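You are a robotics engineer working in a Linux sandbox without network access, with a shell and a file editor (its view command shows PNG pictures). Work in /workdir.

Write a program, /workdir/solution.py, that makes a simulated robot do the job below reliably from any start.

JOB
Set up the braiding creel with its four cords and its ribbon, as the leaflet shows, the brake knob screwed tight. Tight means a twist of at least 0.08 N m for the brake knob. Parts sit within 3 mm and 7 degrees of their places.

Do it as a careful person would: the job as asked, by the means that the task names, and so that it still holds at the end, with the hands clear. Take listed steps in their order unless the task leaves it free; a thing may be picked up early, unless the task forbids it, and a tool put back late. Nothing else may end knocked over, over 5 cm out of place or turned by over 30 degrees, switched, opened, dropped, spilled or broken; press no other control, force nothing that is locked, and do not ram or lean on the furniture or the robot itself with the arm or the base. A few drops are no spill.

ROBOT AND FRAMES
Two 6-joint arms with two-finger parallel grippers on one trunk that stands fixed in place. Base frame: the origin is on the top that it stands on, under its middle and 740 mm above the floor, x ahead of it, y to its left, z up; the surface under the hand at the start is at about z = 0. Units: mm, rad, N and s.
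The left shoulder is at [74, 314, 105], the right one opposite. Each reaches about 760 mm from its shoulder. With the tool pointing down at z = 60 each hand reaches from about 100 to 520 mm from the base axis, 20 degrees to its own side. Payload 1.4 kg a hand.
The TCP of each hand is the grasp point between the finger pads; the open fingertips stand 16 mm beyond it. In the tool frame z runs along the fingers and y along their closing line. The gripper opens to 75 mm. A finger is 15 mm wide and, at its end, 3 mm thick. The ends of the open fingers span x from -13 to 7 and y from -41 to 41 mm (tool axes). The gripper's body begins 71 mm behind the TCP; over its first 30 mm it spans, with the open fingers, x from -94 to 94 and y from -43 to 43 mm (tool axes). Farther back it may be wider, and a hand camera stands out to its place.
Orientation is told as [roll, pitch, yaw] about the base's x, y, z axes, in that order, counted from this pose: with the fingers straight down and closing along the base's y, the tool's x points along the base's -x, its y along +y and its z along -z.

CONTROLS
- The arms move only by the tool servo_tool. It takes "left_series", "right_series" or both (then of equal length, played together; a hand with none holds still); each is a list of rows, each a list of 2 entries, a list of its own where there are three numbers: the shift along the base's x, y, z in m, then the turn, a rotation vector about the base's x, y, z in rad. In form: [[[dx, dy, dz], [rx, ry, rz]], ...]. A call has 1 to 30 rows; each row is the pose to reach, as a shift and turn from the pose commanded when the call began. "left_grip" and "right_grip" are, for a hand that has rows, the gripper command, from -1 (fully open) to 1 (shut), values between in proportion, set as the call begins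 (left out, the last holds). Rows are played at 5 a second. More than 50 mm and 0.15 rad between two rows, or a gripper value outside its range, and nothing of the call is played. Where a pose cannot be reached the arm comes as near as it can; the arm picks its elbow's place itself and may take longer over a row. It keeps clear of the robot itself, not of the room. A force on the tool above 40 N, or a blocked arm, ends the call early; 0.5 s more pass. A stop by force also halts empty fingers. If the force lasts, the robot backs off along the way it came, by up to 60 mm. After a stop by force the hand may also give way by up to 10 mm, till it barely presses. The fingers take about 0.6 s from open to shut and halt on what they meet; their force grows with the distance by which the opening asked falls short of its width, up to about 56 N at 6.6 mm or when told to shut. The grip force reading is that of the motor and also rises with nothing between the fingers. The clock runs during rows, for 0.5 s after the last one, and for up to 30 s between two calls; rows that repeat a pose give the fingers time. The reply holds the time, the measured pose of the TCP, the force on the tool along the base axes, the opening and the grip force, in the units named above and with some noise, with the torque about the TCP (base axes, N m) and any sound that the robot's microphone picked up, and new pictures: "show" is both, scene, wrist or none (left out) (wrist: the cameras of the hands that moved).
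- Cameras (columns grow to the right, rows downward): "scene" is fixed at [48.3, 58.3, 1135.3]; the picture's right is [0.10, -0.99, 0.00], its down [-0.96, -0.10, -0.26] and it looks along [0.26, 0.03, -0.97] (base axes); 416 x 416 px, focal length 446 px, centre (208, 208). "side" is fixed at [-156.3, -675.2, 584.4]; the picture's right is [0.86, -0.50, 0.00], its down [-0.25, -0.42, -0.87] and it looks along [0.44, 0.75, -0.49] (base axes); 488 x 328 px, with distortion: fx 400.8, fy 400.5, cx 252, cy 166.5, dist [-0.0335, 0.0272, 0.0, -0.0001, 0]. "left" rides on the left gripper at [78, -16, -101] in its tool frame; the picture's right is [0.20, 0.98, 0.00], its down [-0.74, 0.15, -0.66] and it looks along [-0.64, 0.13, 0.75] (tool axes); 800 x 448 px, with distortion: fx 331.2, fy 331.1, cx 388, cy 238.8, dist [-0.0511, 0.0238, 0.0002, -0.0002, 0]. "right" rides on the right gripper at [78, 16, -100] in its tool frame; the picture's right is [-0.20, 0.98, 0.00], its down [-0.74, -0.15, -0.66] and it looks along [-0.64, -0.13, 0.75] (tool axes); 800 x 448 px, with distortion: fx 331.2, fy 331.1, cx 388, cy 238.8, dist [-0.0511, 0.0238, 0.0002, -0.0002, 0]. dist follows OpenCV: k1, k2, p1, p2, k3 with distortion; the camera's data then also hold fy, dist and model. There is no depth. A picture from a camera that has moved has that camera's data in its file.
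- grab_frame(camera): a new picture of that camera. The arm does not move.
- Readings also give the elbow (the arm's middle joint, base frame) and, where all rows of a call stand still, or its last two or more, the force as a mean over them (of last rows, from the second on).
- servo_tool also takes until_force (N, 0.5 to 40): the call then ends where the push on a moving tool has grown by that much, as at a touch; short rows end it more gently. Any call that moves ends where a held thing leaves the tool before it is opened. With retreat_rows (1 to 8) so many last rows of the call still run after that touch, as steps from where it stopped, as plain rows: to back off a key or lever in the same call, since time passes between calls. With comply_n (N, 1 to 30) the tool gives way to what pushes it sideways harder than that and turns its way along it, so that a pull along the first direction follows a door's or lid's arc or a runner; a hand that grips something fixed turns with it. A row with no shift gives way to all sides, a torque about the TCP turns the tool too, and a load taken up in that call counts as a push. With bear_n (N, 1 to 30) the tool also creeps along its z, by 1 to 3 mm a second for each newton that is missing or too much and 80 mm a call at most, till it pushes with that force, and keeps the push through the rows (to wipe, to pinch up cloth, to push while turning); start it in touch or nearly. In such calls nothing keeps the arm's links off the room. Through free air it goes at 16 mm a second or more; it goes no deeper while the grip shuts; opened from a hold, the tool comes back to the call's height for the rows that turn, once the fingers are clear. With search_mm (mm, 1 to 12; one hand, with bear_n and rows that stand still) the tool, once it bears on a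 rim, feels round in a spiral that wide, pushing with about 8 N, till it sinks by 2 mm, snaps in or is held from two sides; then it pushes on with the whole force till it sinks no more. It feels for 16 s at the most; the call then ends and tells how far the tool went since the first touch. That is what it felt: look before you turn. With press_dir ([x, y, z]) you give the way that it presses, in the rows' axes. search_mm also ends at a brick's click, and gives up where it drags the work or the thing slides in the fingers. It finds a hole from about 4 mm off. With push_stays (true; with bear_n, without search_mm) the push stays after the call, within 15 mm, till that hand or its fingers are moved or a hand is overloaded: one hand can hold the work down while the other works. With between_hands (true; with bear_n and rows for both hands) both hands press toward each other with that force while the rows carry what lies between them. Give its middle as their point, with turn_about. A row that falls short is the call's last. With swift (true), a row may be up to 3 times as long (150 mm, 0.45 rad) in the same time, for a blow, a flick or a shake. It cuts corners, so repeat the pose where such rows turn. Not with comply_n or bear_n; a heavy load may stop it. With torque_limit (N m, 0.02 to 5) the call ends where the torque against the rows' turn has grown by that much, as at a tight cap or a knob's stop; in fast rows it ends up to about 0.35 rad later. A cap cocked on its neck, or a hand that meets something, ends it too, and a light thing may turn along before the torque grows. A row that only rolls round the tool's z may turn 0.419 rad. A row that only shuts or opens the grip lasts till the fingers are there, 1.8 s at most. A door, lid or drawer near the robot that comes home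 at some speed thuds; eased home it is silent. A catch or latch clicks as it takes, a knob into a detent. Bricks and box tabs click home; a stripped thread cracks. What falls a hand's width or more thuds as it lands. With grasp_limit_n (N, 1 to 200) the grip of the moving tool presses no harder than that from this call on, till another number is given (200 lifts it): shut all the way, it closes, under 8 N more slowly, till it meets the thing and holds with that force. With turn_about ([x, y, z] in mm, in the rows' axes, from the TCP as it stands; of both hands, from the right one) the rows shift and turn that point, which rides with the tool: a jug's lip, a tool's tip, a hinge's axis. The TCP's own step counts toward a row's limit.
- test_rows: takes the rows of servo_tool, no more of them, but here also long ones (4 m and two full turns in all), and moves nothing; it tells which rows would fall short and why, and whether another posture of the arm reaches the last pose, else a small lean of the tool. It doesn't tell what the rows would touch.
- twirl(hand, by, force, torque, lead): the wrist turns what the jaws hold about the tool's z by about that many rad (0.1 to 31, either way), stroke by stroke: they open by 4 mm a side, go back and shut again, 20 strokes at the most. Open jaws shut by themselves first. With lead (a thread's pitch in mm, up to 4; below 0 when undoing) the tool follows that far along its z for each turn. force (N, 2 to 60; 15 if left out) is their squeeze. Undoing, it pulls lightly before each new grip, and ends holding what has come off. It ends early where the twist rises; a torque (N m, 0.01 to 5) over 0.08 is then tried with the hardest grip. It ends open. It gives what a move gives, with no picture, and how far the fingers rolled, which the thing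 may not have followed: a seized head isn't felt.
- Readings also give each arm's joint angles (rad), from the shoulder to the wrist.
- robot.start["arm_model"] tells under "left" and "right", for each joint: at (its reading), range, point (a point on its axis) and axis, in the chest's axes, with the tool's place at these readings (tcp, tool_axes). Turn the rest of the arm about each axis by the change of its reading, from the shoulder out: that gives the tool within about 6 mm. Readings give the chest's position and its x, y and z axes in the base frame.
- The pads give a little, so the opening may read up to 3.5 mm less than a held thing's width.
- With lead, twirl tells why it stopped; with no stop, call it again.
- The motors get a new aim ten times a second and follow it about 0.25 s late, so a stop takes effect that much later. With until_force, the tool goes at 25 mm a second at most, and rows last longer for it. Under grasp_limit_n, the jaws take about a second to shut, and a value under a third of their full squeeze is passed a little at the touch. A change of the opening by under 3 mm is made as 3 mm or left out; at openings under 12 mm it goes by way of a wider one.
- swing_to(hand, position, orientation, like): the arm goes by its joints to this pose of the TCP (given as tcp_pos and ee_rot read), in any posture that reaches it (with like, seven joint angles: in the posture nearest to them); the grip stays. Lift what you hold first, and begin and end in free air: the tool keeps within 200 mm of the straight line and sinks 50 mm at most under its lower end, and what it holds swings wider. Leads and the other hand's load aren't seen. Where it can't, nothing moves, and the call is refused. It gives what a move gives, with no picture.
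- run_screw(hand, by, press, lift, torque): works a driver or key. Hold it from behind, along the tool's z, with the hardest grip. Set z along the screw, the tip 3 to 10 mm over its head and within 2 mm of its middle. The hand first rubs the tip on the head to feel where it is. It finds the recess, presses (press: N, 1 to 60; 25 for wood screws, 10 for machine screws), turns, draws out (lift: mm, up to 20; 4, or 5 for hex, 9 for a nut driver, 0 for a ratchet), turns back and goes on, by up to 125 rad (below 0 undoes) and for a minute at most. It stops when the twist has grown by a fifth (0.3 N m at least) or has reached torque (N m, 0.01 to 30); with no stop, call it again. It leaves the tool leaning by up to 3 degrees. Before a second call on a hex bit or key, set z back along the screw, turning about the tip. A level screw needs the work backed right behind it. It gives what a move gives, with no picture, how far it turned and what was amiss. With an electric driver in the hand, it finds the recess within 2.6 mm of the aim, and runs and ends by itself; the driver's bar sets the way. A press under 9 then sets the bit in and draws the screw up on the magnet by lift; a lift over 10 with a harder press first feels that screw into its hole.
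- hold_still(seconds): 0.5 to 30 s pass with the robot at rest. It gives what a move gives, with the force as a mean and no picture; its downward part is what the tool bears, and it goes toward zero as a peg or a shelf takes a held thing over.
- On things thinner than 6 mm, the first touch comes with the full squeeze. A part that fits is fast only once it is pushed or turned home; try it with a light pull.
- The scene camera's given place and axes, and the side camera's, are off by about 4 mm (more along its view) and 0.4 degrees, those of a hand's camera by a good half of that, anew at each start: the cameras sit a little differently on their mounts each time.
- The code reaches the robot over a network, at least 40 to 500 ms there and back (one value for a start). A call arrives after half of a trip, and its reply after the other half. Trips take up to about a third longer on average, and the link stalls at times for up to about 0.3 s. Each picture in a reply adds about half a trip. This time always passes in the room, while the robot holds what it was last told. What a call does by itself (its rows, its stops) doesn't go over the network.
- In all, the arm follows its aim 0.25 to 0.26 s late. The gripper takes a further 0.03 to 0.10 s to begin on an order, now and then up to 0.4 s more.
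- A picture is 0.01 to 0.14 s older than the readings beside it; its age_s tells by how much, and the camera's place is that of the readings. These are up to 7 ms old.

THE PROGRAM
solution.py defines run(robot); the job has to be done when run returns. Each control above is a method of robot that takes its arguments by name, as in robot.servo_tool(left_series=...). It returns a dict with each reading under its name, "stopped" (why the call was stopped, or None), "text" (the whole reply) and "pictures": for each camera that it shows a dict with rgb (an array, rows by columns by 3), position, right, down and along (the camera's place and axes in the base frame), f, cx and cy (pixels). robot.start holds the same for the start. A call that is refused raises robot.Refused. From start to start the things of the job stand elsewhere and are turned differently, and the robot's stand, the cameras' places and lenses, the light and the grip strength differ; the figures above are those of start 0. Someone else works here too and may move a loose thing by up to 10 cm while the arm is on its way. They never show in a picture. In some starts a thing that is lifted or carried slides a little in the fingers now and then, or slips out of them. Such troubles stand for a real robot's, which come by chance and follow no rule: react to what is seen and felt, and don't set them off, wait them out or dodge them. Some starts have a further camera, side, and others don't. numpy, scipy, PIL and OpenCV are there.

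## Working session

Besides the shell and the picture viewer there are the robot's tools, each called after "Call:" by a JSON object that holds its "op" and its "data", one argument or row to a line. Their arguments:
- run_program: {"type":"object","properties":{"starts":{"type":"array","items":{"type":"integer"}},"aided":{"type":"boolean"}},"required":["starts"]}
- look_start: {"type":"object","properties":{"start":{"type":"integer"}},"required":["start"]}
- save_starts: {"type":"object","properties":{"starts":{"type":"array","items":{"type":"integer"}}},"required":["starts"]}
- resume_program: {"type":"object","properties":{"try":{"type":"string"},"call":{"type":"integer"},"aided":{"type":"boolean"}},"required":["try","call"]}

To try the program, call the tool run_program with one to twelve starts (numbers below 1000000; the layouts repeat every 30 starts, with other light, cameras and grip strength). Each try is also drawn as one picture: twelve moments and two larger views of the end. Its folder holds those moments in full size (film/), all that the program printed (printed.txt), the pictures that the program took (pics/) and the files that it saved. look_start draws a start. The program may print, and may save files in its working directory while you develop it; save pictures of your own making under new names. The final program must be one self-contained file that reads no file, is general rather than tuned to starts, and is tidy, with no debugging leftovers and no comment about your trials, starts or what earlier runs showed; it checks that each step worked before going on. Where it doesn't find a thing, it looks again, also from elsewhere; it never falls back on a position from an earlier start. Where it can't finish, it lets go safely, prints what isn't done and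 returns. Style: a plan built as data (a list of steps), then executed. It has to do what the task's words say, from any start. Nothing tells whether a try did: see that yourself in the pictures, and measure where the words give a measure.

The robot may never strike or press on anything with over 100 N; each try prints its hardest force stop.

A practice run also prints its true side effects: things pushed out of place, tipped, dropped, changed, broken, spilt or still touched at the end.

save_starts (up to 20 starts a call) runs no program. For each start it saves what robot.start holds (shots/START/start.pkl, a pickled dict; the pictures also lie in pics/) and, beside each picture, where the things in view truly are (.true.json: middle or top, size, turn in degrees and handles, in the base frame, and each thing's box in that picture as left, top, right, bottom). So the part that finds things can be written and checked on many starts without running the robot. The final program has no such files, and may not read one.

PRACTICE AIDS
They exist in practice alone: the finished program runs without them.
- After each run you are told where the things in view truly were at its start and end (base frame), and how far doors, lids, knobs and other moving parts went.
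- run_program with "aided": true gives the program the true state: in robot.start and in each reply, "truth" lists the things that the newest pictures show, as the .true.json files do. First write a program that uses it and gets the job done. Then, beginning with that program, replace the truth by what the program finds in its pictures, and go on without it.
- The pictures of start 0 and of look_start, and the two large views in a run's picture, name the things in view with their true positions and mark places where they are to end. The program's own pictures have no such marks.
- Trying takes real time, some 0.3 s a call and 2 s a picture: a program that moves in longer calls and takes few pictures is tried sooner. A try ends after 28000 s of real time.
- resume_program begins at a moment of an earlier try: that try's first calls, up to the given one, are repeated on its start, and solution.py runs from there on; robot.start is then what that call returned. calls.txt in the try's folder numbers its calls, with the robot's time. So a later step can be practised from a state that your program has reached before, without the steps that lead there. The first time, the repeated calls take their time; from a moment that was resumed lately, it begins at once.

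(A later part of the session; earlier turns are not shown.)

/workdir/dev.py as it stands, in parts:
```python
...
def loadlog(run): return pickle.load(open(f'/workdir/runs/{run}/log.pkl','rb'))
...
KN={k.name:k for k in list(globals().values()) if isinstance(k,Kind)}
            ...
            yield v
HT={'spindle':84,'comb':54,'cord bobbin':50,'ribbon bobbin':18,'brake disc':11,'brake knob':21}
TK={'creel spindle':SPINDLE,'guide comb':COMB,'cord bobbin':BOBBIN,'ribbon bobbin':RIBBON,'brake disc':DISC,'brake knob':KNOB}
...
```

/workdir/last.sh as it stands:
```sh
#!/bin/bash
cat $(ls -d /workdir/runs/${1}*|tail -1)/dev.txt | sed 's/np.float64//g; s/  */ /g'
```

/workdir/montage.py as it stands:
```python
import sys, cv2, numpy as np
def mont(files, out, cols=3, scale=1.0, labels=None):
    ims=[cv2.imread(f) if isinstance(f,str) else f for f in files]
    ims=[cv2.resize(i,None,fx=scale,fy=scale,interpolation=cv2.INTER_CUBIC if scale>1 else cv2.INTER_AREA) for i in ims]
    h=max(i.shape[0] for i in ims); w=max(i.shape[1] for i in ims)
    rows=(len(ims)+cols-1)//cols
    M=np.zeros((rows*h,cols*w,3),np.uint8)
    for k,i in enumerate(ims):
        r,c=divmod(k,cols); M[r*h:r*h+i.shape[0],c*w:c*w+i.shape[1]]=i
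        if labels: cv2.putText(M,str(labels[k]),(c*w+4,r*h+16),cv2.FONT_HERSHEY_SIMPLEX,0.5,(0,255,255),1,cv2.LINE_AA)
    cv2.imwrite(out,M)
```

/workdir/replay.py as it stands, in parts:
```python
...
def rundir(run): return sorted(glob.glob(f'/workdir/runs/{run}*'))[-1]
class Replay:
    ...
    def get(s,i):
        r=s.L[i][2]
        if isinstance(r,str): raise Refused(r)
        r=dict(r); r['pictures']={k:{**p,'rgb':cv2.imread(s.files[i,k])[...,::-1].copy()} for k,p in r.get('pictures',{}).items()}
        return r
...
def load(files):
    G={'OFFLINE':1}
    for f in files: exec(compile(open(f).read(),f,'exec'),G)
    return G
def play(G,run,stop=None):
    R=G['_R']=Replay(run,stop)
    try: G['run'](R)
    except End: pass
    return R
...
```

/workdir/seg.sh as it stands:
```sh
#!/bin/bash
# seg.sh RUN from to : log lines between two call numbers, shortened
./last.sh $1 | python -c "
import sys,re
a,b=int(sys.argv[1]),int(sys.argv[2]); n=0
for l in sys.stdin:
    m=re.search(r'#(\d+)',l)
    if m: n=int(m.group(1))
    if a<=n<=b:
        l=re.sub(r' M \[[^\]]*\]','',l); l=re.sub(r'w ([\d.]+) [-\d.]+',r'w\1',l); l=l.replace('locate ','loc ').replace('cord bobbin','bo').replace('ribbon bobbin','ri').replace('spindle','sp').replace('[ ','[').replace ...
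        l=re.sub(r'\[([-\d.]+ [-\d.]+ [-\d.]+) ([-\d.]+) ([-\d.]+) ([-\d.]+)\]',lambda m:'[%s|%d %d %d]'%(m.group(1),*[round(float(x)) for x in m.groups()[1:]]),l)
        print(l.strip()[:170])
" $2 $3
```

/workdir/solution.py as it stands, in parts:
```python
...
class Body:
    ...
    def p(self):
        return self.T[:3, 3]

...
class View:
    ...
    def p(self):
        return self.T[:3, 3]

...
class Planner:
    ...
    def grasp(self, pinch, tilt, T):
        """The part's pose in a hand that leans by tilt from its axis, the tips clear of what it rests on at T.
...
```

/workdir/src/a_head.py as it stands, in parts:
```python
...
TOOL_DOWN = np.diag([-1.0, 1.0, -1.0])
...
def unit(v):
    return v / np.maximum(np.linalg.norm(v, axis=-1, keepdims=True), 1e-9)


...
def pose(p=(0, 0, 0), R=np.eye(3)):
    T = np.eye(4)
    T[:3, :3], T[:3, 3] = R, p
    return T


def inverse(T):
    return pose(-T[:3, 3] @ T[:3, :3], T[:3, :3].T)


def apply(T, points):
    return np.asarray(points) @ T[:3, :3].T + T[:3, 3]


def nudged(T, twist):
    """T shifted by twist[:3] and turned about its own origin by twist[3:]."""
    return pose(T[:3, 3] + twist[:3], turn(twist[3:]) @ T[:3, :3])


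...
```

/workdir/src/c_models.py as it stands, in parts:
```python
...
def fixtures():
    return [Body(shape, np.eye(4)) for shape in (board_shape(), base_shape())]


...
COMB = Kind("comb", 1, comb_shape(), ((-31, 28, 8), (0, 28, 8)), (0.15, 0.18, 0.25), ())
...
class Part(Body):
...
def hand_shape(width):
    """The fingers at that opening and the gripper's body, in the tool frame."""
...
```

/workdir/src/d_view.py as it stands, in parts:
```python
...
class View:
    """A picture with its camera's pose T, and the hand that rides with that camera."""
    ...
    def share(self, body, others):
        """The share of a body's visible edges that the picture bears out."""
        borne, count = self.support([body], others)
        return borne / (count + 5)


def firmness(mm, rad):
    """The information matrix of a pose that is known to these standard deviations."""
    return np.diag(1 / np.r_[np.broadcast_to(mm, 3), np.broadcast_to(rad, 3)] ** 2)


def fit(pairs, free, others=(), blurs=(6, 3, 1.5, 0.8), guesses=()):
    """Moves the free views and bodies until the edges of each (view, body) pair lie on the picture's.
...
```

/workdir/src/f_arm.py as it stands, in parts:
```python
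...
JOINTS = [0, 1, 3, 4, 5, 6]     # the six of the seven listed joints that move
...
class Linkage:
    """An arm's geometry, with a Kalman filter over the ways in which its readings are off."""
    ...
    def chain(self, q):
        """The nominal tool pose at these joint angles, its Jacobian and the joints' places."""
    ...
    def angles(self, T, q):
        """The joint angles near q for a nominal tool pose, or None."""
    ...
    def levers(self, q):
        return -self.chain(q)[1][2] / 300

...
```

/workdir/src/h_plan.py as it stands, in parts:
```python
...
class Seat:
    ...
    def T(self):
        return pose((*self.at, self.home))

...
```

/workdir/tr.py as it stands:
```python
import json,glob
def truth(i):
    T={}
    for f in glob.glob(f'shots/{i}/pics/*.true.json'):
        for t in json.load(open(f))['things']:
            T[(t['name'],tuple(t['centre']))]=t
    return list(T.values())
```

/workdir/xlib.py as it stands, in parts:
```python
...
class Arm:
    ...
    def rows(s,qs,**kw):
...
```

```bash
cd /workdir; cat v/t37.txt; for r in 0 32; do ./last.sh 029_start$r | grep -E "RES|skip|Trace|Error"; done; ./last.sh 029_start0 | grep " B " | sed -n 1,8p;  ./last.sh 029_start0 | grep " D " | sed -n 1,5p
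```

```text
88 0 None
88 -3 None
88 -6 (array([ 1.01,  0.94,  0.4 ,  1.24,  1.55, -0.03]), np.float64(0.25), np.float64(514.7))
88 -10 (array([ 1.01,  0.88,  0.52,  1.19,  1.55, -0.03]), np.float64(0.31), np.float64(511.3))
[[-2.583 -1.536  0.035 -1.536  0.035 -2.059]
 [ 3.019  2.059  3.054  1.536  3.107  2.059]] [ 45.529 264.03  252.281  83.945  52.899]
90 0 (array([ 0.48, -0.49,  2.5 ,  1.  ,  2.12,  1.32]), np.float64(0.5), np.float64(221.1))
90 -3 (array([ 0.49, -0.51,  2.5 ,  1.01,  2.12,  1.33]), np.float64(0.49), np.float64(219.7))
90 -6 (array([ 0.49, -0.52,  2.51,  1.02,  2.12,  1.33]), np.float64(0.48), np.float64(218.4))
90 -10 (array([ 0.5 , -0.54,  2.52,  1.04,  2.12,  1.34]), np.float64(0.46), np.float64(216.7))
[[-2.583 -1.536  0.035 -1.536  0.035 -2.059]
 [ 3.019  2.059  3.054  1.536  3.107  2.059]] [ 45.529 264.03  252.281  83.945  52.899]
RES left (112, -12, 190) A [0.86 0.69 1.02 0.72 1.06 6.62] [1.2 1.3 1.5 1.4 1.8 8. ]
RES left (112, -12, 190) B [1.06 0.91 0.8 1.04 1.51 6. ] [2.3 1.8 1.5 1.7 3.5 6. ]
RES left (112, -12, 190) C [1.9 0.87 0.86 1.09 1.31 7. ] [3.7 1.4 2.1 2.2 2.4 7. ]
RES left (112, -12, 190) D [1.16 0.96 0.68 0.9 1.26 8.21] [1.6 2. 1. 1.5 2. 9. ]
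RES left (-66, 40, 170) A [1.24 0.71 1.1 0.8 0.98 6.98] [2.6 1.4 2.1 1.6 1.8 8. ]
RES left (-66, 40, 170) B [1.06 1. 0.62 0.73 0.8 6. ] [2. 1.9 1. 1.4 1.4 6. ]
RES left (-66, 40, 170) C [1.11 0.83 0.62 0.48 0.69 7. ] [2.3 1.3 1. 0.7 1.2 7. ]
RES left (-66, 40, 170) D [1.02 0.5 0.66 0.91 0.91 6.83] [2.1 1. 1.3 2. 1.3 9. ]
RES left (-112, -12, 160) A [0.98 0.48 0.78 0.86 0.57 5.47] [1.7 0.7 1.4 1.5 1.1 6. ]
RES left (-112, -12, 160) B [0.92 0.64 0.63 0.59 1. 6. ] [1.4 1.4 1. 0.9 2.3 6. ]
RES left (-112, -12, 160) C [0.69 0.44 0.54 0.6 0.74 7. ] [1.1 0.9 1. 0.9 1.2 7. ]
RES left (-112, -12, 160) D [0.89 0.29 0.68 0.67 0.72 6.51] [1.4 0.4 1. 1.2 1.3 8. ]
RES right (0, -80, 175) A [1.14 1.13 1.16 0.88 1.9 7.59] [1.8 1.9 1.9 1.4 3. 8. ]
RES right (0, -80, 175) B [0.93 0.8 0.89 0.68 1.73 6. ] [1.3 1.4 1.3 1.1 3.4 6. ]
RES right (0, -80, 175) C [0.99 1.1 0.87 1.03 1.52 7. ] [1.3 1.9 1.3 1.7 2.8 7. ]
RES right (0, -80, 175) D [1.59 0.92 0.96 0.83 2.18 8.43] [2.7 1.5 1.7 1.6 4.4 9. ]
RES left (112, -12, 190) A [1.48 0.87 1.06 0.83 0.73 7.6 ] [2. 1.4 1.4 1.2 1.2 8. ]
RES left (112, -12, 190) B [1.07 0.63 0.89 0.87 0.94 6. ] [1.8 1.2 1.4 1.8 2. 6. ]
RES left (112, -12, 190) C [1.23 0.73 0.91 0.82 0.83 7. ] [2.7 1.1 1.5 1.5 2.1 7. ]
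RES left (112, -12, 190) D [1.3 0.52 0.85 0.84 1.07 7.29] [2.1 0.9 1.1 1.4 1.8 9. ]
RES left (-66, 40, 170) A [0.59 0.41 0.43 0.7 0.42 5.97] [0.8 0.7 0.7 1.1 0.9 8. ]
RES left (-66, 40, 170) B [0.78 0.44 0.53 0.72 0.96 6. ] [1. 0.7 0.8 1.3 1.6 6. ]
RES left (-66, 40, 170) C [0.57 0.67 0.41 0.38 0.51 7. ] [0.9 1. 0.6 0.6 1.2 7. ]
RES left (-66, 40, 170) D [0.66 0.41 0.49 0.55 0.76 5.74] [1.2 0.6 0.8 0.9 1.6 8. ]
RES left (-112, -12, 160) A [0.51 0.39 0.68 0.6 0.53 5.12] [1. 0.8 1.2 1.2 0.9 6. ]
RES left (-112, -12, 160) B [0.72 0.5 0.6 0.56 0.92 6. ] [1.2 0.8 0.9 0.9 1.7 6. ]
RES left (-112, -12, 160) C [0.79 0.46 0.6 0.63 0.76 7. ] [1.2 0.8 1. 1. 1.5 7. ]
RES left (-112, -12, 160) D [0.75 0.66 0.91 0.75 0.45 7.57] [1.2 1.1 1.4 1.4 0.8 9. ]
RES right (0, -80, 175) A [1.03 0.72 0.9 0.83 1.62 7.02] [2.1 1.6 1.6 1.2 3.1 8. ]
RES right (0, -80, 175) B [1.45 1.06 0.85 1.02 1.52 6. ] [2.9 1.7 1.5 1.6 3.5 6. ]
RES right (0, -80, 175) C [1.38 0.72 0.75 0.68 0.99 7. ] [2.5 1.1 1.1 1. 1.9 7. ]
RES right (0, -80, 175) D [1.14 1.29 0.96 1.24 2.06 7.93] [1.7 2.5 1.7 2. 4.4 9. ]
 B [ 0.9 -0.8 2.3] [ 0.2 -0.7 -0.6] [ 0.5 -0.5 4.3] [ 1.2 -0.9 -0.8] [-0.1 -0.4 -1.1]
 B [ 0.9 -0.4 1.8] [-0.6 -0.5 0.5] [ 0.3 1.8 -0.2] [-0.6 0.2 -1.3] [1.1 0.3 1.1]
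 B [ 1.3 -1.4 -1.9] [ 0.4 -0. 1.8] [ 0.1 -0.7 -0.1] [0.4 0.2 1.1] [-0.2 -0.6 0.4]
 B [ 0.8 -0. 2. ] [ 0.5 -0.5 -2.5] [-0.6 -0.1 0.2] [-0.7 -0.7 2. ] [1.1 0.3 0.3]
 B [ 0.5 -0.6 -0.8] [-0.5 0.5 -0.8] [ 0.3 0.2 -1.7] [-0.3 -0.6 3.5] [ 1.1 0.4 -1.8]
 B [ 0.3 -1.9 -1.1] [ 0.6 -2.3 0. ] [ 0.6 -0.3 0.1] [-1. -0.2 0.3] [-1.2 1.2 -0.6]
 B [-0.9 0.5 2.4] [-0.5 0.8 -0.5] [ 0.2 -0.8 2.8] [-0. 0.5 -0.6] [ 0.1 -0.7 -0.4]
 B [ 0.1 -0.7 0.8] [ 0.6 -0.5 -1.5] [ 0.3 -0.8 -0.4] [ 0.2 -0.1 0.5] [-0.6 -0.9 0.1]
 D [ 0.5 -0.3 -0.6] [0.4 1.1 0.1] [-0.3 -0.2 0.5] [ 0.9 -0.1 -0.4] [ 0.4 0.4 -1. ]
 D [ 0.9 -0.7 2.2] [ 1.2 -1.1 -0.3] [-0.4 -0.1 3.3] [ 0.5 -0.7 3.5] [ 1.2 -1.7 0.9] [-0.7 -0.2 1.3] [ 0.5 0.7 -1.7] [-0.1 -0.7 -4.9]
 D [ 0.2 -0.8 -0. ] [-0.7 0.6 -3.9] [-0.8 -0.8 -3.4] [-1.1 0.9 0.1] [ 0.8 -0.8 2.6] [-1.6 1.3 -3.2] [ 0.9 -0.3 2. ] [ 1.5 -0.1 2.1]
 D [ 1.3 -0.6 0.6] [ 1.6 -0.2 -0.7] [ 1.1 0.2 -0.9] [ 0.4 -0.1 0.4] [-0.4 -0. 0.8] [ 0.5 0.2 -0. ]
 D [ 0.5 -1.5 0.9] [-0.4 -1.2 0.5] [-0.2 -0.9 -0.9] [ 0. 1.5 -0.5] [ 0.7 -0.7 -0.7] [0.7 0.9 1.6] [-0.1 -0.4 -0.7] [1. 0.1 1. ]
```

```bash
cd /workdir; cat > t38.py <<'E'
from dev import *
class Fake: pass
for run in ('029_start0','029_start32','028_start39'):
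  L=loadlog(run)
  for side in ('left','right'):
    A=Linkage(L[0][2],side,np.eye(4)); rows=[]
    def rd(r):
        R=Rotation.from_euler("xyz", r[side+"_ee_rot"]).as_matrix()@TOOL_DOWN
        return A.angles(pose(r[side+"_tcp_pos"],R),np.array(r[side+"_joint angles"])[JOINTS])
    cmd=None
    for name,kw,r in L[1:]:
        if not isinstance(r,dict) or name=='grab_frame': continue
        if name=='swing_to' and kw['hand']==side:
            cmd=pose(kw['position'],Rotation.from_euler('xyz',kw['orientation']).as_matrix()@TOOL_DOWN)
        elif side+'_series' in kw and cmd is not None:
            a,b=kw[side+'_series'][-1]; cmd=nudged(cmd,np.r_[np.array(a)*1000,b])
            if r['stopped']: cmd=None; continue
            q=rd(r); aim=A.angles(cmd,q)
            if aim is None: continue
            J=A.chain(q)[1]; tau=J[:3].T@np.array(r[side+'_contact_force'])/1000+J[3:].T@np.array(r[side+'_moment'])
            rows.append(np.r_[aim-q,tau,A.levers(q)])
    D=np.array(rows); out=[]
    for j in range(6):
        M=np.c_[D[:,j],np.ones(len(D)),D[:,12+j]]; c,*_=np.linalg.lstsq(M,-D[:,6+j],rcond=None); res=M@c+D[:,6+j]
        out.append('%.1f(%.2f/%.2f)'%(c[0],res.std(),D[:,6+j].std()))
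    print(run,side,len(D),' '.join(out))
E
python t38.py
```

```text
029_start0 left 738 7.3(0.17/0.17) -9.7(0.24/0.28) 31.9(0.28/0.56) -21.9(0.24/0.39) 0.6(0.09/0.09) 1.7(0.03/0.03)
029_start0 right 269 17.1(0.25/0.26) -13.9(0.33/0.45) 34.4(0.45/0.71) -29.6(0.39/0.61) -0.3(0.09/0.09) 1.6(0.03/0.04)
029_start32 left 725 10.3(0.16/0.17) -10.7(0.20/0.25) 30.5(0.29/0.52) -20.3(0.25/0.37) -1.3(0.09/0.10) 2.3(0.03/0.04)
029_start32 right 258 15.9(0.23/0.24) -11.5(0.32/0.42) 25.3(0.49/0.66) -30.9(0.39/0.63) -0.0(0.09/0.09) 1.6(0.03/0.04)
028_start39 left 448 12.1(0.22/0.23) -1.5(0.39/0.39) 30.2(0.36/0.56) -5.3(0.44/0.45) 2.5(0.11/0.11) -0.3(0.05/0.05)
028_start39 right 178 19.9(0.25/0.27) -10.6(0.66/0.69) 34.5(0.45/0.75) -24.9(0.38/0.51) 0.3(0.10/0.10) 2.3(0.07/0.07)
```

```bash
cd /workdir; ./seg.sh 028_start37 450 529 | grep -v "^loc" | cut -c1-125 | awk 'NR<32 || /F \[[-0-9. ]* [3-9]\.[0-9]\]/' | head -48
```

```text
look l #450 [0.3 -0.2 1.3|-2 0 0] 393/467
===== #450 sp L t-60 p10 r3/-47 c3.9 [-113 -184 24]>[-112 -12 17] seat 3s
look l #452 [-1.6 2.2 1.2|8 6 -4] 526/589
#453 miss [1. -1. 0.4|-3 -4 1] F [-0.2 -0.6 0.7] w25.8
look l #454 [-0.3 -0.3 -0.4|2 -2 2] 509/584
#455 miss [0.9 -2.5 1.3|-7 -9 0] F [0.5 -1.0 -0.1] w25.8
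#456 miss [0.7 -2.5 1.3|-9 -8 0] F [0.2 -1.7 0.2] w25.8
#457 miss [0.7 -2.5 1.2|-7 -7 -2] F [0.2 0.4 -0.7] w25.8
#458 miss [0.8 -2.4 1.2|-8 -5 -1] F [-0.2 -1.9 0.0] w25.8
#459 grip F [-0.1 -1.7 1.1] w8.6
look l #460 [0.2 0.3 -0.1|2 0 1] 527/572
look l #464 [1.3 -0.3 -1.1|-3 -6 2] 477/552 held 32/55 [-108.3 -14.6 47.2]err [-0.6 -0.2 0.2] tilt 2/1
#465 miss [1.5 0.7 2.3|5 -10 3] F [0.6 0.7 1.6] w8.6 [-110. -11. 43.4]
#466 miss [1.7 -0.1 1.8|6 -5 0] F [0.2 0.4 0.4] w8.6 [-110.1 -11.8 37.9]
look l #467 [0.4 0. -0.5|-2 -1 1] 466/543 held 30/56 [-109.6 -12. 37.3]err [-0.9 -0.2 0.3] tilt 2/0
#468 miss [1.5 0. 1.|2 -7 1] F [0.6 -0.8 0.0] w8.6 [-110.2 -11.9 37.1]
#469 miss [1.4 0.1 0.8|2 -7 4] F [-0.4 -0.4 0.6] w8.6 [-110.2 -11.8 36.9]
#470 miss [1.3 0.1 0.7|2 -7 4] F [-0.3 -0.4 -0.6] w8.6 [-110.3 -11.8 36.8]
#471 miss [2. 0.2 9.3|28 -13 -14] F [-1.6 0.2 4.2] w8.6 [-109.3 -10.6 33.5]
look l #472 [0.4 -0.1 0.1|-1 0 -3] 459/537 held 30/56 [-108.8 -11. 33.6]err [-0.5 -0.2 0.6] tilt 3/2
#474 miss [0.9 -0.2 -1.|20 -5 -2] F [-0.7 -1.8 -1.2] w8.6 [-110.9 -11.2 40.1]
#475 miss [0.8 -0.5 1.6|10 -4 -5] F [0.4 -1.5 0.3] w8.6 [-111. -12. 37.7]
look l #476 [-0.1 -0.1 -0.6|0 0 0] 464/546 held 27/53 [-110.9 -12.1 37.1]err [-0.1 -0.5 0.1] tilt 2/1
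#477 miss [0.6 -0.5 0.9|8 -4 -2] F [-0.6 0.2 -0.2] w8.6 [-111.2 -12.1 37.]
#478 miss [0.6 -0.5 0.8|9 -4 0] F [-0.4 -1.5 -0.1] w8.6 [-111.2 -12.1 36.9]
#479 miss [0.6 -0.4 0.9|10 -5 -2] F [-0.3 -1.0 0.3] w8.6 [-111.1 -11.9 36.9]
#480 miss [0.1 -0.3 7.8|24 -10 -8] F [-1.5 -1.2 3.7] w8.6 [-111.4 -11.1 32.]
look l #481 [0.2 -0.4 0.4|0 1 -2] 455/531 held 28/55 [-111.2 -11.5 32.3]err [-0.6 -0.5 0.3] tilt 2/1
#483 miss [-0. -1.7 -0.5|19 -4 -12] F [-0.9 -1.7 -1.6] w8.6 [-111.7 -12.8 40.7]
#484 miss [0.2 -0.7 1.7|5 -8 -3] F [-0.6 0.5 0.4] w8.6 [-111.4 -12.4 37.8]
look l #485 [-0.2 0.2 -0.4|-1 -1 -1] 458/541 held 30/56 [-111.6 -12.3 37.3]err [-0.9 -0.5 1.3] tilt 2/1
#489 miss [0.5 -0.7 9.|20 -11 -10] F [-3.4 -1.7 7.1] w8.6 [-110.9 -11.8 33.2]
#496 miss [1.5 -1.8 9.3|21 -25 -15] F [-2.0 -0.5 5.3] w8.6 [-107.8 -12.9 33.6]
#503 miss [0.3 1. 7.4|22 -5 -4] F [-1.6 -0.7 4.0] w8.5 [-112.8 -11.2 31.5]
#510 miss [0.9 -0.6 8.8|22 -13 -15] F [-4.2 -1.1 5.3] w8.5 [-110.2 -9.4 33.]
#517 miss [1.8 -0.9 9.9|21 -21 -14] F [-1.1 -1.2 6.0] w8.5 [-107.6 -13.9 34.2]
#526 miss [-0.4 0.4 3.2|17 1 -1] F [-2.3 -0.8 3.1] w8.5 [-112.5 -10.7 18.8]
```

```bash
cd /workdir; cat > collect2.py <<'E'
# collect2.py RUN : replays a run and stores every look that belongs to a carry
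import sys,io,contextlib
from replay import *
run=sys.argv[1]; G=load([rundir(run)+'/solution.py']); out=[]; B=G['Bench']; W=G['Worker']; l0=B.look; t0=W.take
def take(s,c):
    out.append(dict(kind=c.part.kind.name,source=c.source.copy(),goal=c.goal.copy(),seat=c.seat and (c.seat.entry,c.seat.home),grasp=c.grasp.copy(),flat=c.part.flat,side=c.arm.side,looks=[])); G['_c']=c; t0(s,c)
W.take=take
def look(s,arm):
    v=l0(s,arm); R=G['_R']; c=G.get('_c')
    if c and c.arm is arm and len(out[-1]['looks'])<14:
        r=R.L[R.i][2]; tp=[p for p in G['truth_parts'](R,r.get('truth') or R.start['truth'])]
        out[-1]['looks'].append(dict(n=R.i,file=R.files[R.i,arm.side],pic=r['pictures'][arm.side],T=v.T.copy(),mount=arm.mount,width=arm.width,held=arm.held is not None,est=c.part.T.copy(),placed=v.placed,
            others=[(p.kind.name,p.T.copy()) for p in s.parts if p is not c.part],true=[(p.kind.name,p.T,p.t['tilt']) for p in tp]))
    return v
B.look=look
with contextlib.redirect_stdout(io.StringIO()): play(G,run)
pickle.dump(out,open(f'v/carries_{run}.pkl','wb')); print(run,len(out))
E
(for r in 35 37 39; do python collect2.py 028_start$r; done > v/c1.txt 2>&1 &) ; for r in 43 47 52; do timeout 280 python collect2.py 028_start$r; done; cat v/c1.txt
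```

```text
028_start43 12
028_start47 15
028_start52 13
028_start35 14
028_start37 18
028_start39 14
```

```bash
cd /workdir; cat > t39.py <<'E'
from dev import *
fx=fixtures()
def view(l):
    v=View({**l['pic'],'rgb':cv2.imread(l['file'])[...,::-1]}); v.T=l['T']; v.riders=[(hand_shape(round(l['width'])),inverse(l['mount']))]; return v
def free(l,kind,T,firm=firmness(5,0.004)):
    v=view(l); p=Part(kind,T); o=fx+[Part(KN[k],Q) for k,Q in l['others']]
    fit([(v,p)],{p:firm},o,(3,2,1.2,.7)); return v,p,v.share(p,o)
def anchor(kind): return np.array([kind.pinches[0][0],0,kind.pinches[0][1]]) if kind is COMB else kind.shape.middle
rows=[]
for run in (35,37,39,43,47,52):
    C=pickle.load(open(f'v/carries_028_start{run}.pkl','rb'))
    for c in C:
        kind=KN[c['kind']]; Ls=c['looks']; held=[l for l in Ls if l['held']]
        if not c['seat'] or len(held)<2 or len(Ls)<5 or Ls[2]['held'] or not Ls[3]['held']: continue
        a=anchor(kind); res=[]
        for l in held[:2]:
            v,p,s=free(l,kind,l['est']); tp=min([T for k,T,_ in l['true'] if k==kind.name],key=lambda T:np.linalg.norm(T[:3,3]-p.p))
            mid=apply(p.T,a); true=mid+apply(tp,HT[kind.name]/2*Z)-apply(p.T,HT[kind.name]/2*Z); ray=unit(mid-v.p)
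            res.append(((true-v.p)@ray,np.linalg.norm(mid-v.p),np.linalg.norm(apply(l['est'],a)-v.p),np.degrees(np.arcsin(-ray[2]))))
        dt,ds,de,el=np.mean(res,axis=0)
        l=Ls[2]; v,p,s=free(l,kind,Ls[3]['T']@inverse(Ls[3]['T'])@l['est']); mid=apply(p.T,a); ray=unit(mid-v.p); d=np.linalg.norm(mid-v.p); src=apply(c['source'],a)
        dz=d+(src[2]-mid[2])/ray[2]; dxy=d+(src-mid)[:2]@ray[:2]/(ray[:2]@ray[:2])
        l1=Ls[1]; v1,p1,s1=free(l1,kind,l1['est']); d1=np.linalg.norm(apply(p1.T,a)-v.p)
        rows.append((kind.name,round(el),run,c['side'][0],'used %.1f | size@seat %.1f size@shut %.1f size@low %.1f | z %.1f xy %.1f'%(de-dt,ds-dt,d-dt,d1-dt,dz-dt,dxy-dt)))
for r in sorted(rows): print(*r)
E
python t39.py | sed 's/cord bobbin/bo/; s/ribbon bobbin/ri/; s/brake //; s/spindle/sp/; s/size@//g'
```

```text
disc 46 35 l used 1.9 | seat 2.4 shut 1.1 low 1.6 | z 3.3 xy 3.7
disc 46 39 l used 1.6 | seat 2.0 shut 0.9 low 0.9 | z 3.4 xy 1.0
disc 47 37 l used 0.9 | seat 1.5 shut 0.5 low 0.6 | z 1.4 xy 2.2
disc 47 43 l used 1.8 | seat 2.4 shut 1.3 low 0.8 | z 2.8 xy -0.3
disc 47 47 l used 0.6 | seat 1.1 shut 0.4 low 0.3 | z 0.4 xy 2.6
disc 47 52 l used 1.1 | seat 2.0 shut 0.9 low 0.7 | z 1.0 xy 0.5
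knob 46 35 l used -0.1 | seat -1.1 shut 0.0 low -0.4 | z 1.8 xy 0.9
knob 46 37 l used 0.2 | seat -0.6 shut 0.0 low -0.5 | z 2.0 xy 0.3
knob 46 47 l used 0.2 | seat -0.5 shut 0.0 low -0.8 | z 1.6 xy 0.5
knob 46 52 l used 0.3 | seat -1.1 shut -0.3 low -1.2 | z 2.4 xy 2.5
knob 47 39 l used -0.2 | seat -0.8 shut -0.3 low -0.8 | z 2.1 xy 0.3
knob 47 43 l used -0.7 | seat -1.2 shut -1.1 low -1.8 | z 0.9 xy -0.3
comb 22 37 l used -0.3 | seat -1.6 shut -0.0 low -0.4 | z -1.0 xy 0.3
comb 22 47 l used 0.5 | seat -3.3 shut -1.2 low 0.5 | z 6.7 xy 0.4
comb 30 35 r used -0.7 | seat -0.8 shut -0.9 low 0.2 | z -0.3 xy 2.9
comb 38 39 r used -1.6 | seat -2.5 shut -2.1 low -1.3 | z -1.0 xy 2.3
bo 30 35 l used -1.5 | seat 0.9 shut -3.6 low 0.4 | z -2.0 xy 1.0
bo 32 35 l used 0.9 | seat 1.3 shut 0.7 low 0.8 | z 1.1 xy 1.1
bo 32 37 l used 0.3 | seat 0.5 shut 0.2 low 0.5 | z -1.1 xy -0.7
bo 33 39 l used 0.5 | seat 1.0 shut 0.0 low 0.6 | z 1.3 xy 0.7
bo 40 35 l used 1.0 | seat 1.1 shut 0.8 low 0.8 | z 0.8 xy -0.1
bo 40 37 l used 1.5 | seat 1.7 shut 1.5 low 1.7 | z 2.2 xy 1.5
bo 40 39 l used 0.1 | seat 2.3 shut 0.2 low 0.1 | z -0.9 xy -1.2
bo 40 47 l used 0.2 | seat 0.2 shut 0.1 low 0.1 | z 0.3 xy -0.5
bo 41 37 l used 1.2 | seat 1.0 shut 1.4 low 1.2 | z 1.7 xy 1.2
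bo 48 35 l used -0.0 | seat 0.1 shut -0.1 low -0.5 | z -0.2 xy -0.9
bo 48 37 l used 0.1 | seat 0.2 shut 0.1 low -0.3 | z 0.2 xy -0.1
bo 48 39 l used 0.1 | seat 0.1 shut 0.1 low 0.1 | z 0.7 xy 1.1
bo 48 39 l used 0.4 | seat 0.4 shut 0.4 low 0.2 | z 0.0 xy -0.2
bo 48 47 l used 0.1 | seat 0.7 shut -0.5 low -0.6 | z -0.3 xy -1.1
bo 48 47 l used 0.2 | seat 0.2 shut 0.2 low 0.2 | z 0.7 xy -0.4
bo 67 47 l used 1.0 | seat 0.8 shut 0.9 low 0.8 | z -1.1 xy 0.3
ri 9 52 r used -5.6 | seat -2.9 shut 1.3 low -1.6 | z 0.7 xy 0.0
ri 21 37 r used -2.6 | seat -2.5 shut -3.1 low -0.0 | z 2.7 xy 1.8
ri 21 43 r used -2.0 | seat 0.3 shut -2.8 low -0.5 | z 0.3 xy 1.0
ri 21 47 l used -0.4 | seat 2.0 shut -3.1 low -1.2 | z 1.4 xy 1.6
ri 22 35 r used -2.3 | seat 0.2 shut -2.9 low 0.1 | z -1.7 xy -9.1
ri 23 39 l used -2.1 | seat 1.4 shut -2.5 low 2.7 | z 0.6 xy 1.0
sp 28 43 r used 1.0 | seat 0.9 shut 1.7 low 0.2 | z -1.5 xy -0.2
sp 36 39 l used 0.7 | seat 1.9 shut 0.3 low 0.7 | z 0.5 xy 0.4
sp 36 43 l used 0.9 | seat 2.1 shut -0.1 low 1.1 | z 1.4 xy 0.3
sp 37 35 l used -0.3 | seat -0.5 shut 1.0 low 0.3 | z -1.6 xy -0.8
sp 42 52 l used 0.6 | seat 1.3 shut 0.3 low 0.6 | z 0.8 xy 1.2
sp 43 35 l used 2.7 | seat 0.5 shut 0.8 low 1.7 | z 4.1 xy 1.7
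sp 43 39 l used 0.3 | seat 0.9 shut 0.3 low 0.2 | z 0.0 xy -0.5
sp 43 47 l used 0.5 | seat 0.3 shut 0.3 low 0.2 | z 0.9 xy -0.8
sp 43 52 l used -0.0 | seat 0.4 shut -0.6 low 0.5 | z 1.4 xy 0.9
sp 44 35 l used 0.1 | seat 0.4 shut -0.5 low 0.3 | z 0.7 xy 0.6
sp 44 37 l used 0.6 | seat 2.1 shut 0.4 low 0.1 | z 0.4 xy 0.8
sp 44 43 l used -0.8 | seat -0.8 shut -0.7 low 0.0 | z -0.5 xy -0.7
sp 45 47 l used 0.8 | seat 0.6 shut 0.8 low 0.5 | z 1.0 xy 1.9
sp 50 35 l used 1.4 | seat 1.3 shut 0.9 low 1.1 | z 3.2 xy 2.2
sp 50 52 l used 0.8 | seat 1.1 shut 0.0 low 0.2 | z 1.8 xy 1.4
sp 51 37 l used 0.2 | seat 0.0 shut -0.1 low -0.2 | z 0.5 xy -1.6
sp 51 37 l used 1.0 | seat 0.7 shut 0.4 low 0.2 | z 2.1 xy 0.9
sp 51 39 l used -0.5 | seat -0.2 shut -1.0 low -0.7 | z 0.9 xy 0.2
sp 51 47 l used 0.3 | seat 0.3 shut -0.1 low -0.2 | z 1.4 xy 1.0
sp 51 47 l used 1.1 | seat 1.9 shut 0.5 low 0.2 | z 1.8 xy -1.4
sp 61 39 l used -1.6 | seat -3.1 shut -0.8 low 0.1 | z -0.3 xy -1.6
sp 63 37 l used -0.5 | seat -0.7 shut -1.6 low 1.0 | z 2.9 xy 2.8
```

```bash
cd /workdir; cat > t40.py <<'E'
from dev import *
for run in (35,37,39,43,47,52):
    C=pickle.load(open(f'v/carries_028_start{run}.pkl','rb'))
    for c in C:
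        kind=KN[c['kind']]; Ls=c['looks']
        if len(Ls)<4 or not Ls[3]['held']: continue
        out=[]
        for l in [Ls[2]]+[l for l in Ls if l['held']][:2]:
            tool=l['T']@inverse(l['mount']); k,T,tilt=min([t for t in l['true'] if t[0]==kind.name],key=lambda t:np.linalg.norm(apply(t[1],HT[kind.name]/2*Z)-apply(l['est'],HT[kind.name]/2*Z)))
            out.append((apply(inverse(tool),apply(T,HT[kind.name]/2*Z)),tilt,tool))
        d=[o[2][:3,:3]@(o[0]-out[0][0]) for o in out[1:]]
        if max(np.linalg.norm(x) for x in d)>2.6: print(run,Ls[2]['n'],kind.name,bool(c['seat']),[x.round(1) for x in d],[o[1] for o in out],'toolx',out[1][2][:3,0].round(1))
E
python t40.py; ./seg.sh 028_start39 374 400 | cut -c1-130 | grep -v miss; ./seg.sh 028_start47 377 388 | cut -c1-130
```

```text
35 48 ribbon bobbin True [array([9.9, 5.8, 0.7]), array([9.3, 5.7, 0.5])] [0, 1, 0] toolx [-0.6 -0.6 -0.5]
35 94 brake disc True [array([-1.4, -0.4,  2.7]), array([-1.3, -0.4,  2.4])] [0, 1, 1] toolx [-0.9  0.5 -0.1]
35 114 brake knob False [array([ 0.7,  2.3, -1.6])] [0, 0] toolx [-0.7 -0.7  0. ]
37 442 spindle False [array([ 0.9, -0.1, -3.5])] [97, 95] toolx [-0.5  0.9  0.1]
39 95 brake disc True [array([-1.1, -0.1,  2.6]), array([-1.6, -0.4,  2.2])] [0, 0, 1] toolx [-0.9  0.5 -0.1]
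47 92 brake disc True [array([-1.3,  1.5,  0.3]), array([-1.4,  2.2,  0.3])] [0, 1, 1] toolx [-0.9  0.5 -0.1]
47 491 comb True [array([-1.9,  0.3, -2.4]), array([-2. ,  1. , -2.3])] [0, 3, 3] toolx [-0.9  0.  -0.5]
52 116 ribbon bobbin True [array([-2.1, -1.9,  0.8]), array([-2. , -2. ,  0.5])] [17, 2, 1] toolx [-0.6 -0.4 -0.7]
52 288 brake knob False [array([-1. , -0.4, -4.3])] [1, 0] toolx [-0.7 -0.7 -0.3]
look l #374 [-0.5 -0. -0.2|0 -4 -3] 288/313
===== #374 bo L t16 p44 r2/6 c0.2 [138 285 9]>[66 40 43] seat 1s
look l #376 [0.4 -0.2 -0.3|0 3 1] 137/143
loc bo 0.79 [0.4 0.2 -0.6|1 2 0] [138.6 285.1 8.3] err [0.7 0.1 -0.7] tilt 0/0
look l #380 [0.5 -0.1 -0.3|1 2 2] 186/200
loc bo 0.82 [0.9 0.3 -0.7|0 4 0] [139.1 285.2 8.2] err [1.2 0.2 -0.8] tilt 0/0
#382 grip F [3.0 -0.2 0.2] w42.6
look l #383 [0.2 0.2 -0.|1 1 1] 191/210
loc bo 0.80 [0.9 0.4 -0.7|1 3 0] [139.1 285.4 8.2] err [1.2 0.3 -0.8] tilt 0/0
look l #386 [-0.5 -0.1 0.1|0 -1 0] 365/387 held 153/211 [62.8 40. 112.]err [-0. -1. -0.] tilt 0/0
loc bo 0.71 [-0.2 0. 0.|2 3 0] [62.6 40. 112.] err [-0.2 -1. -0.] tilt 0/0
loc bo 0.73 [4.2 -0.7 -2.3|-4 -16 0] [67.1 39.3 109.7] err [3.8 -1.6 -2.3] tilt 0/1
loc bo 0.65 [9.7 -2.4 -3.9|-41 -119 -1] [72.5 37.6 108.1] err [6.7 -2.4 -4.1] tilt 0/7
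look l #389 [-0. -0.4 -0.1|1 -1 -1] 372/394 held 149/212 [66.1 38.8 102.]err [0.2 -0.2 0.] tilt 0/0
loc bo 0.69 [-0.3 0.1 0.1|3 3 0] [66. 38.8 102.1] err [0.1 -0.2 0.1] tilt 0/0
loc bo 0.72 [4.3 -0.6 -2.3|-3 -16 0] [70.6 38.1 99.8] err [4.2 -0.8 -2.3] tilt 0/1
loc bo 0.65 [9.6 -2.3 -3.8|-47 -116 -1] [75.9 36.4 98.2] err [7. -1.4 -4.] tilt 0/7
look l #392 [-0.3 0.4 0.2|-1 -2 1] 369/396 held 147/202 [68.4 39.1 98.8]err [3.8 -0.7 -2.2] tilt 1/1
loc bo 0.70 [-0.2 0. -1.5|-2 -12 0] [68.2 39.1 99.5] err [3.3 -0.6 -1.5] tilt 1/2
look l #396 [0.6 -0.5 -0.1|2 0 1] 388/411 held 152/203 [65.8 39.1 102.1]err [3.9 -0.9 -1.9] tilt 2/0
loc bo 0.73 [0.3 0. -0.3|2 0 0] [66.1 39.1 101.8] err [4.2 -1. -2.2] tilt 2/0
loc bo 0.72 [0.4 -0. -0.4|1 0 0] [66.2 39.1 101.8] err [4.3 -1. -2.2] tilt 2/0
loc bo 0.64 [5.7 -1.9 -2.5|-44 -91 -1] [71.5 37.2 99.7] err [7.3 -1.8 -4.4] tilt 2/6
look l #377 [-0.2 -1.3 -0.8|2 -1 1] 429/472
===== #377 bo L t8 p44 r5/-5 c0.0 [21 254 9]>[-66 40 43] seat 0s
look l #379 [-0.3 1.3 -0.1|-3 0 1] 314/326
loc bo 0.86 [-0.2 0.2 0.5|0 0 0] [21.1 253.9 9.5] err [0.1 -0.1 0.5] tilt 0/0
#380 miss [-0.1 0.1 2.5|-2 -4 2] F [-1.6 -0.8 0.3] w59.5
#381 miss [-1.9 -0.8 0.1|-3 2 2] F [-0.4 -0.1 0.3] w59.5
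look l #382 [0.2 0.6 0.4|-3 0 1] 232/308
loc bo 0.83 [-0.2 0.3 0.4|0 0 0] [21.2 253.9 9.3] err [0.2 -0.1 0.3] tilt 0/0
#383 miss [0.2 0.5 0.7|-3 -7 2] F [-0.2 -0.4 1.6] w59.5
#384 grip F [-1.2 -0.7 2.5] w43.2
look l #385 [0.1 0.1 -0.|-1 0 1] 258/290
loc bo 0.75 [-0.4 0.5 0.5|-1 2 0] [20.9 254.2 9.5] err [-0. 0.2 0.5] tilt 0/0
#387 servo_tool: stopped in row 4 (left hand): the held thing left the tool; the commanded pose is now the measured one stopped in
===== TROUBLE #387 the left arm was stopped: stopped in row 4 (left hand): the held thing left the tool; the commanded pose is now
```

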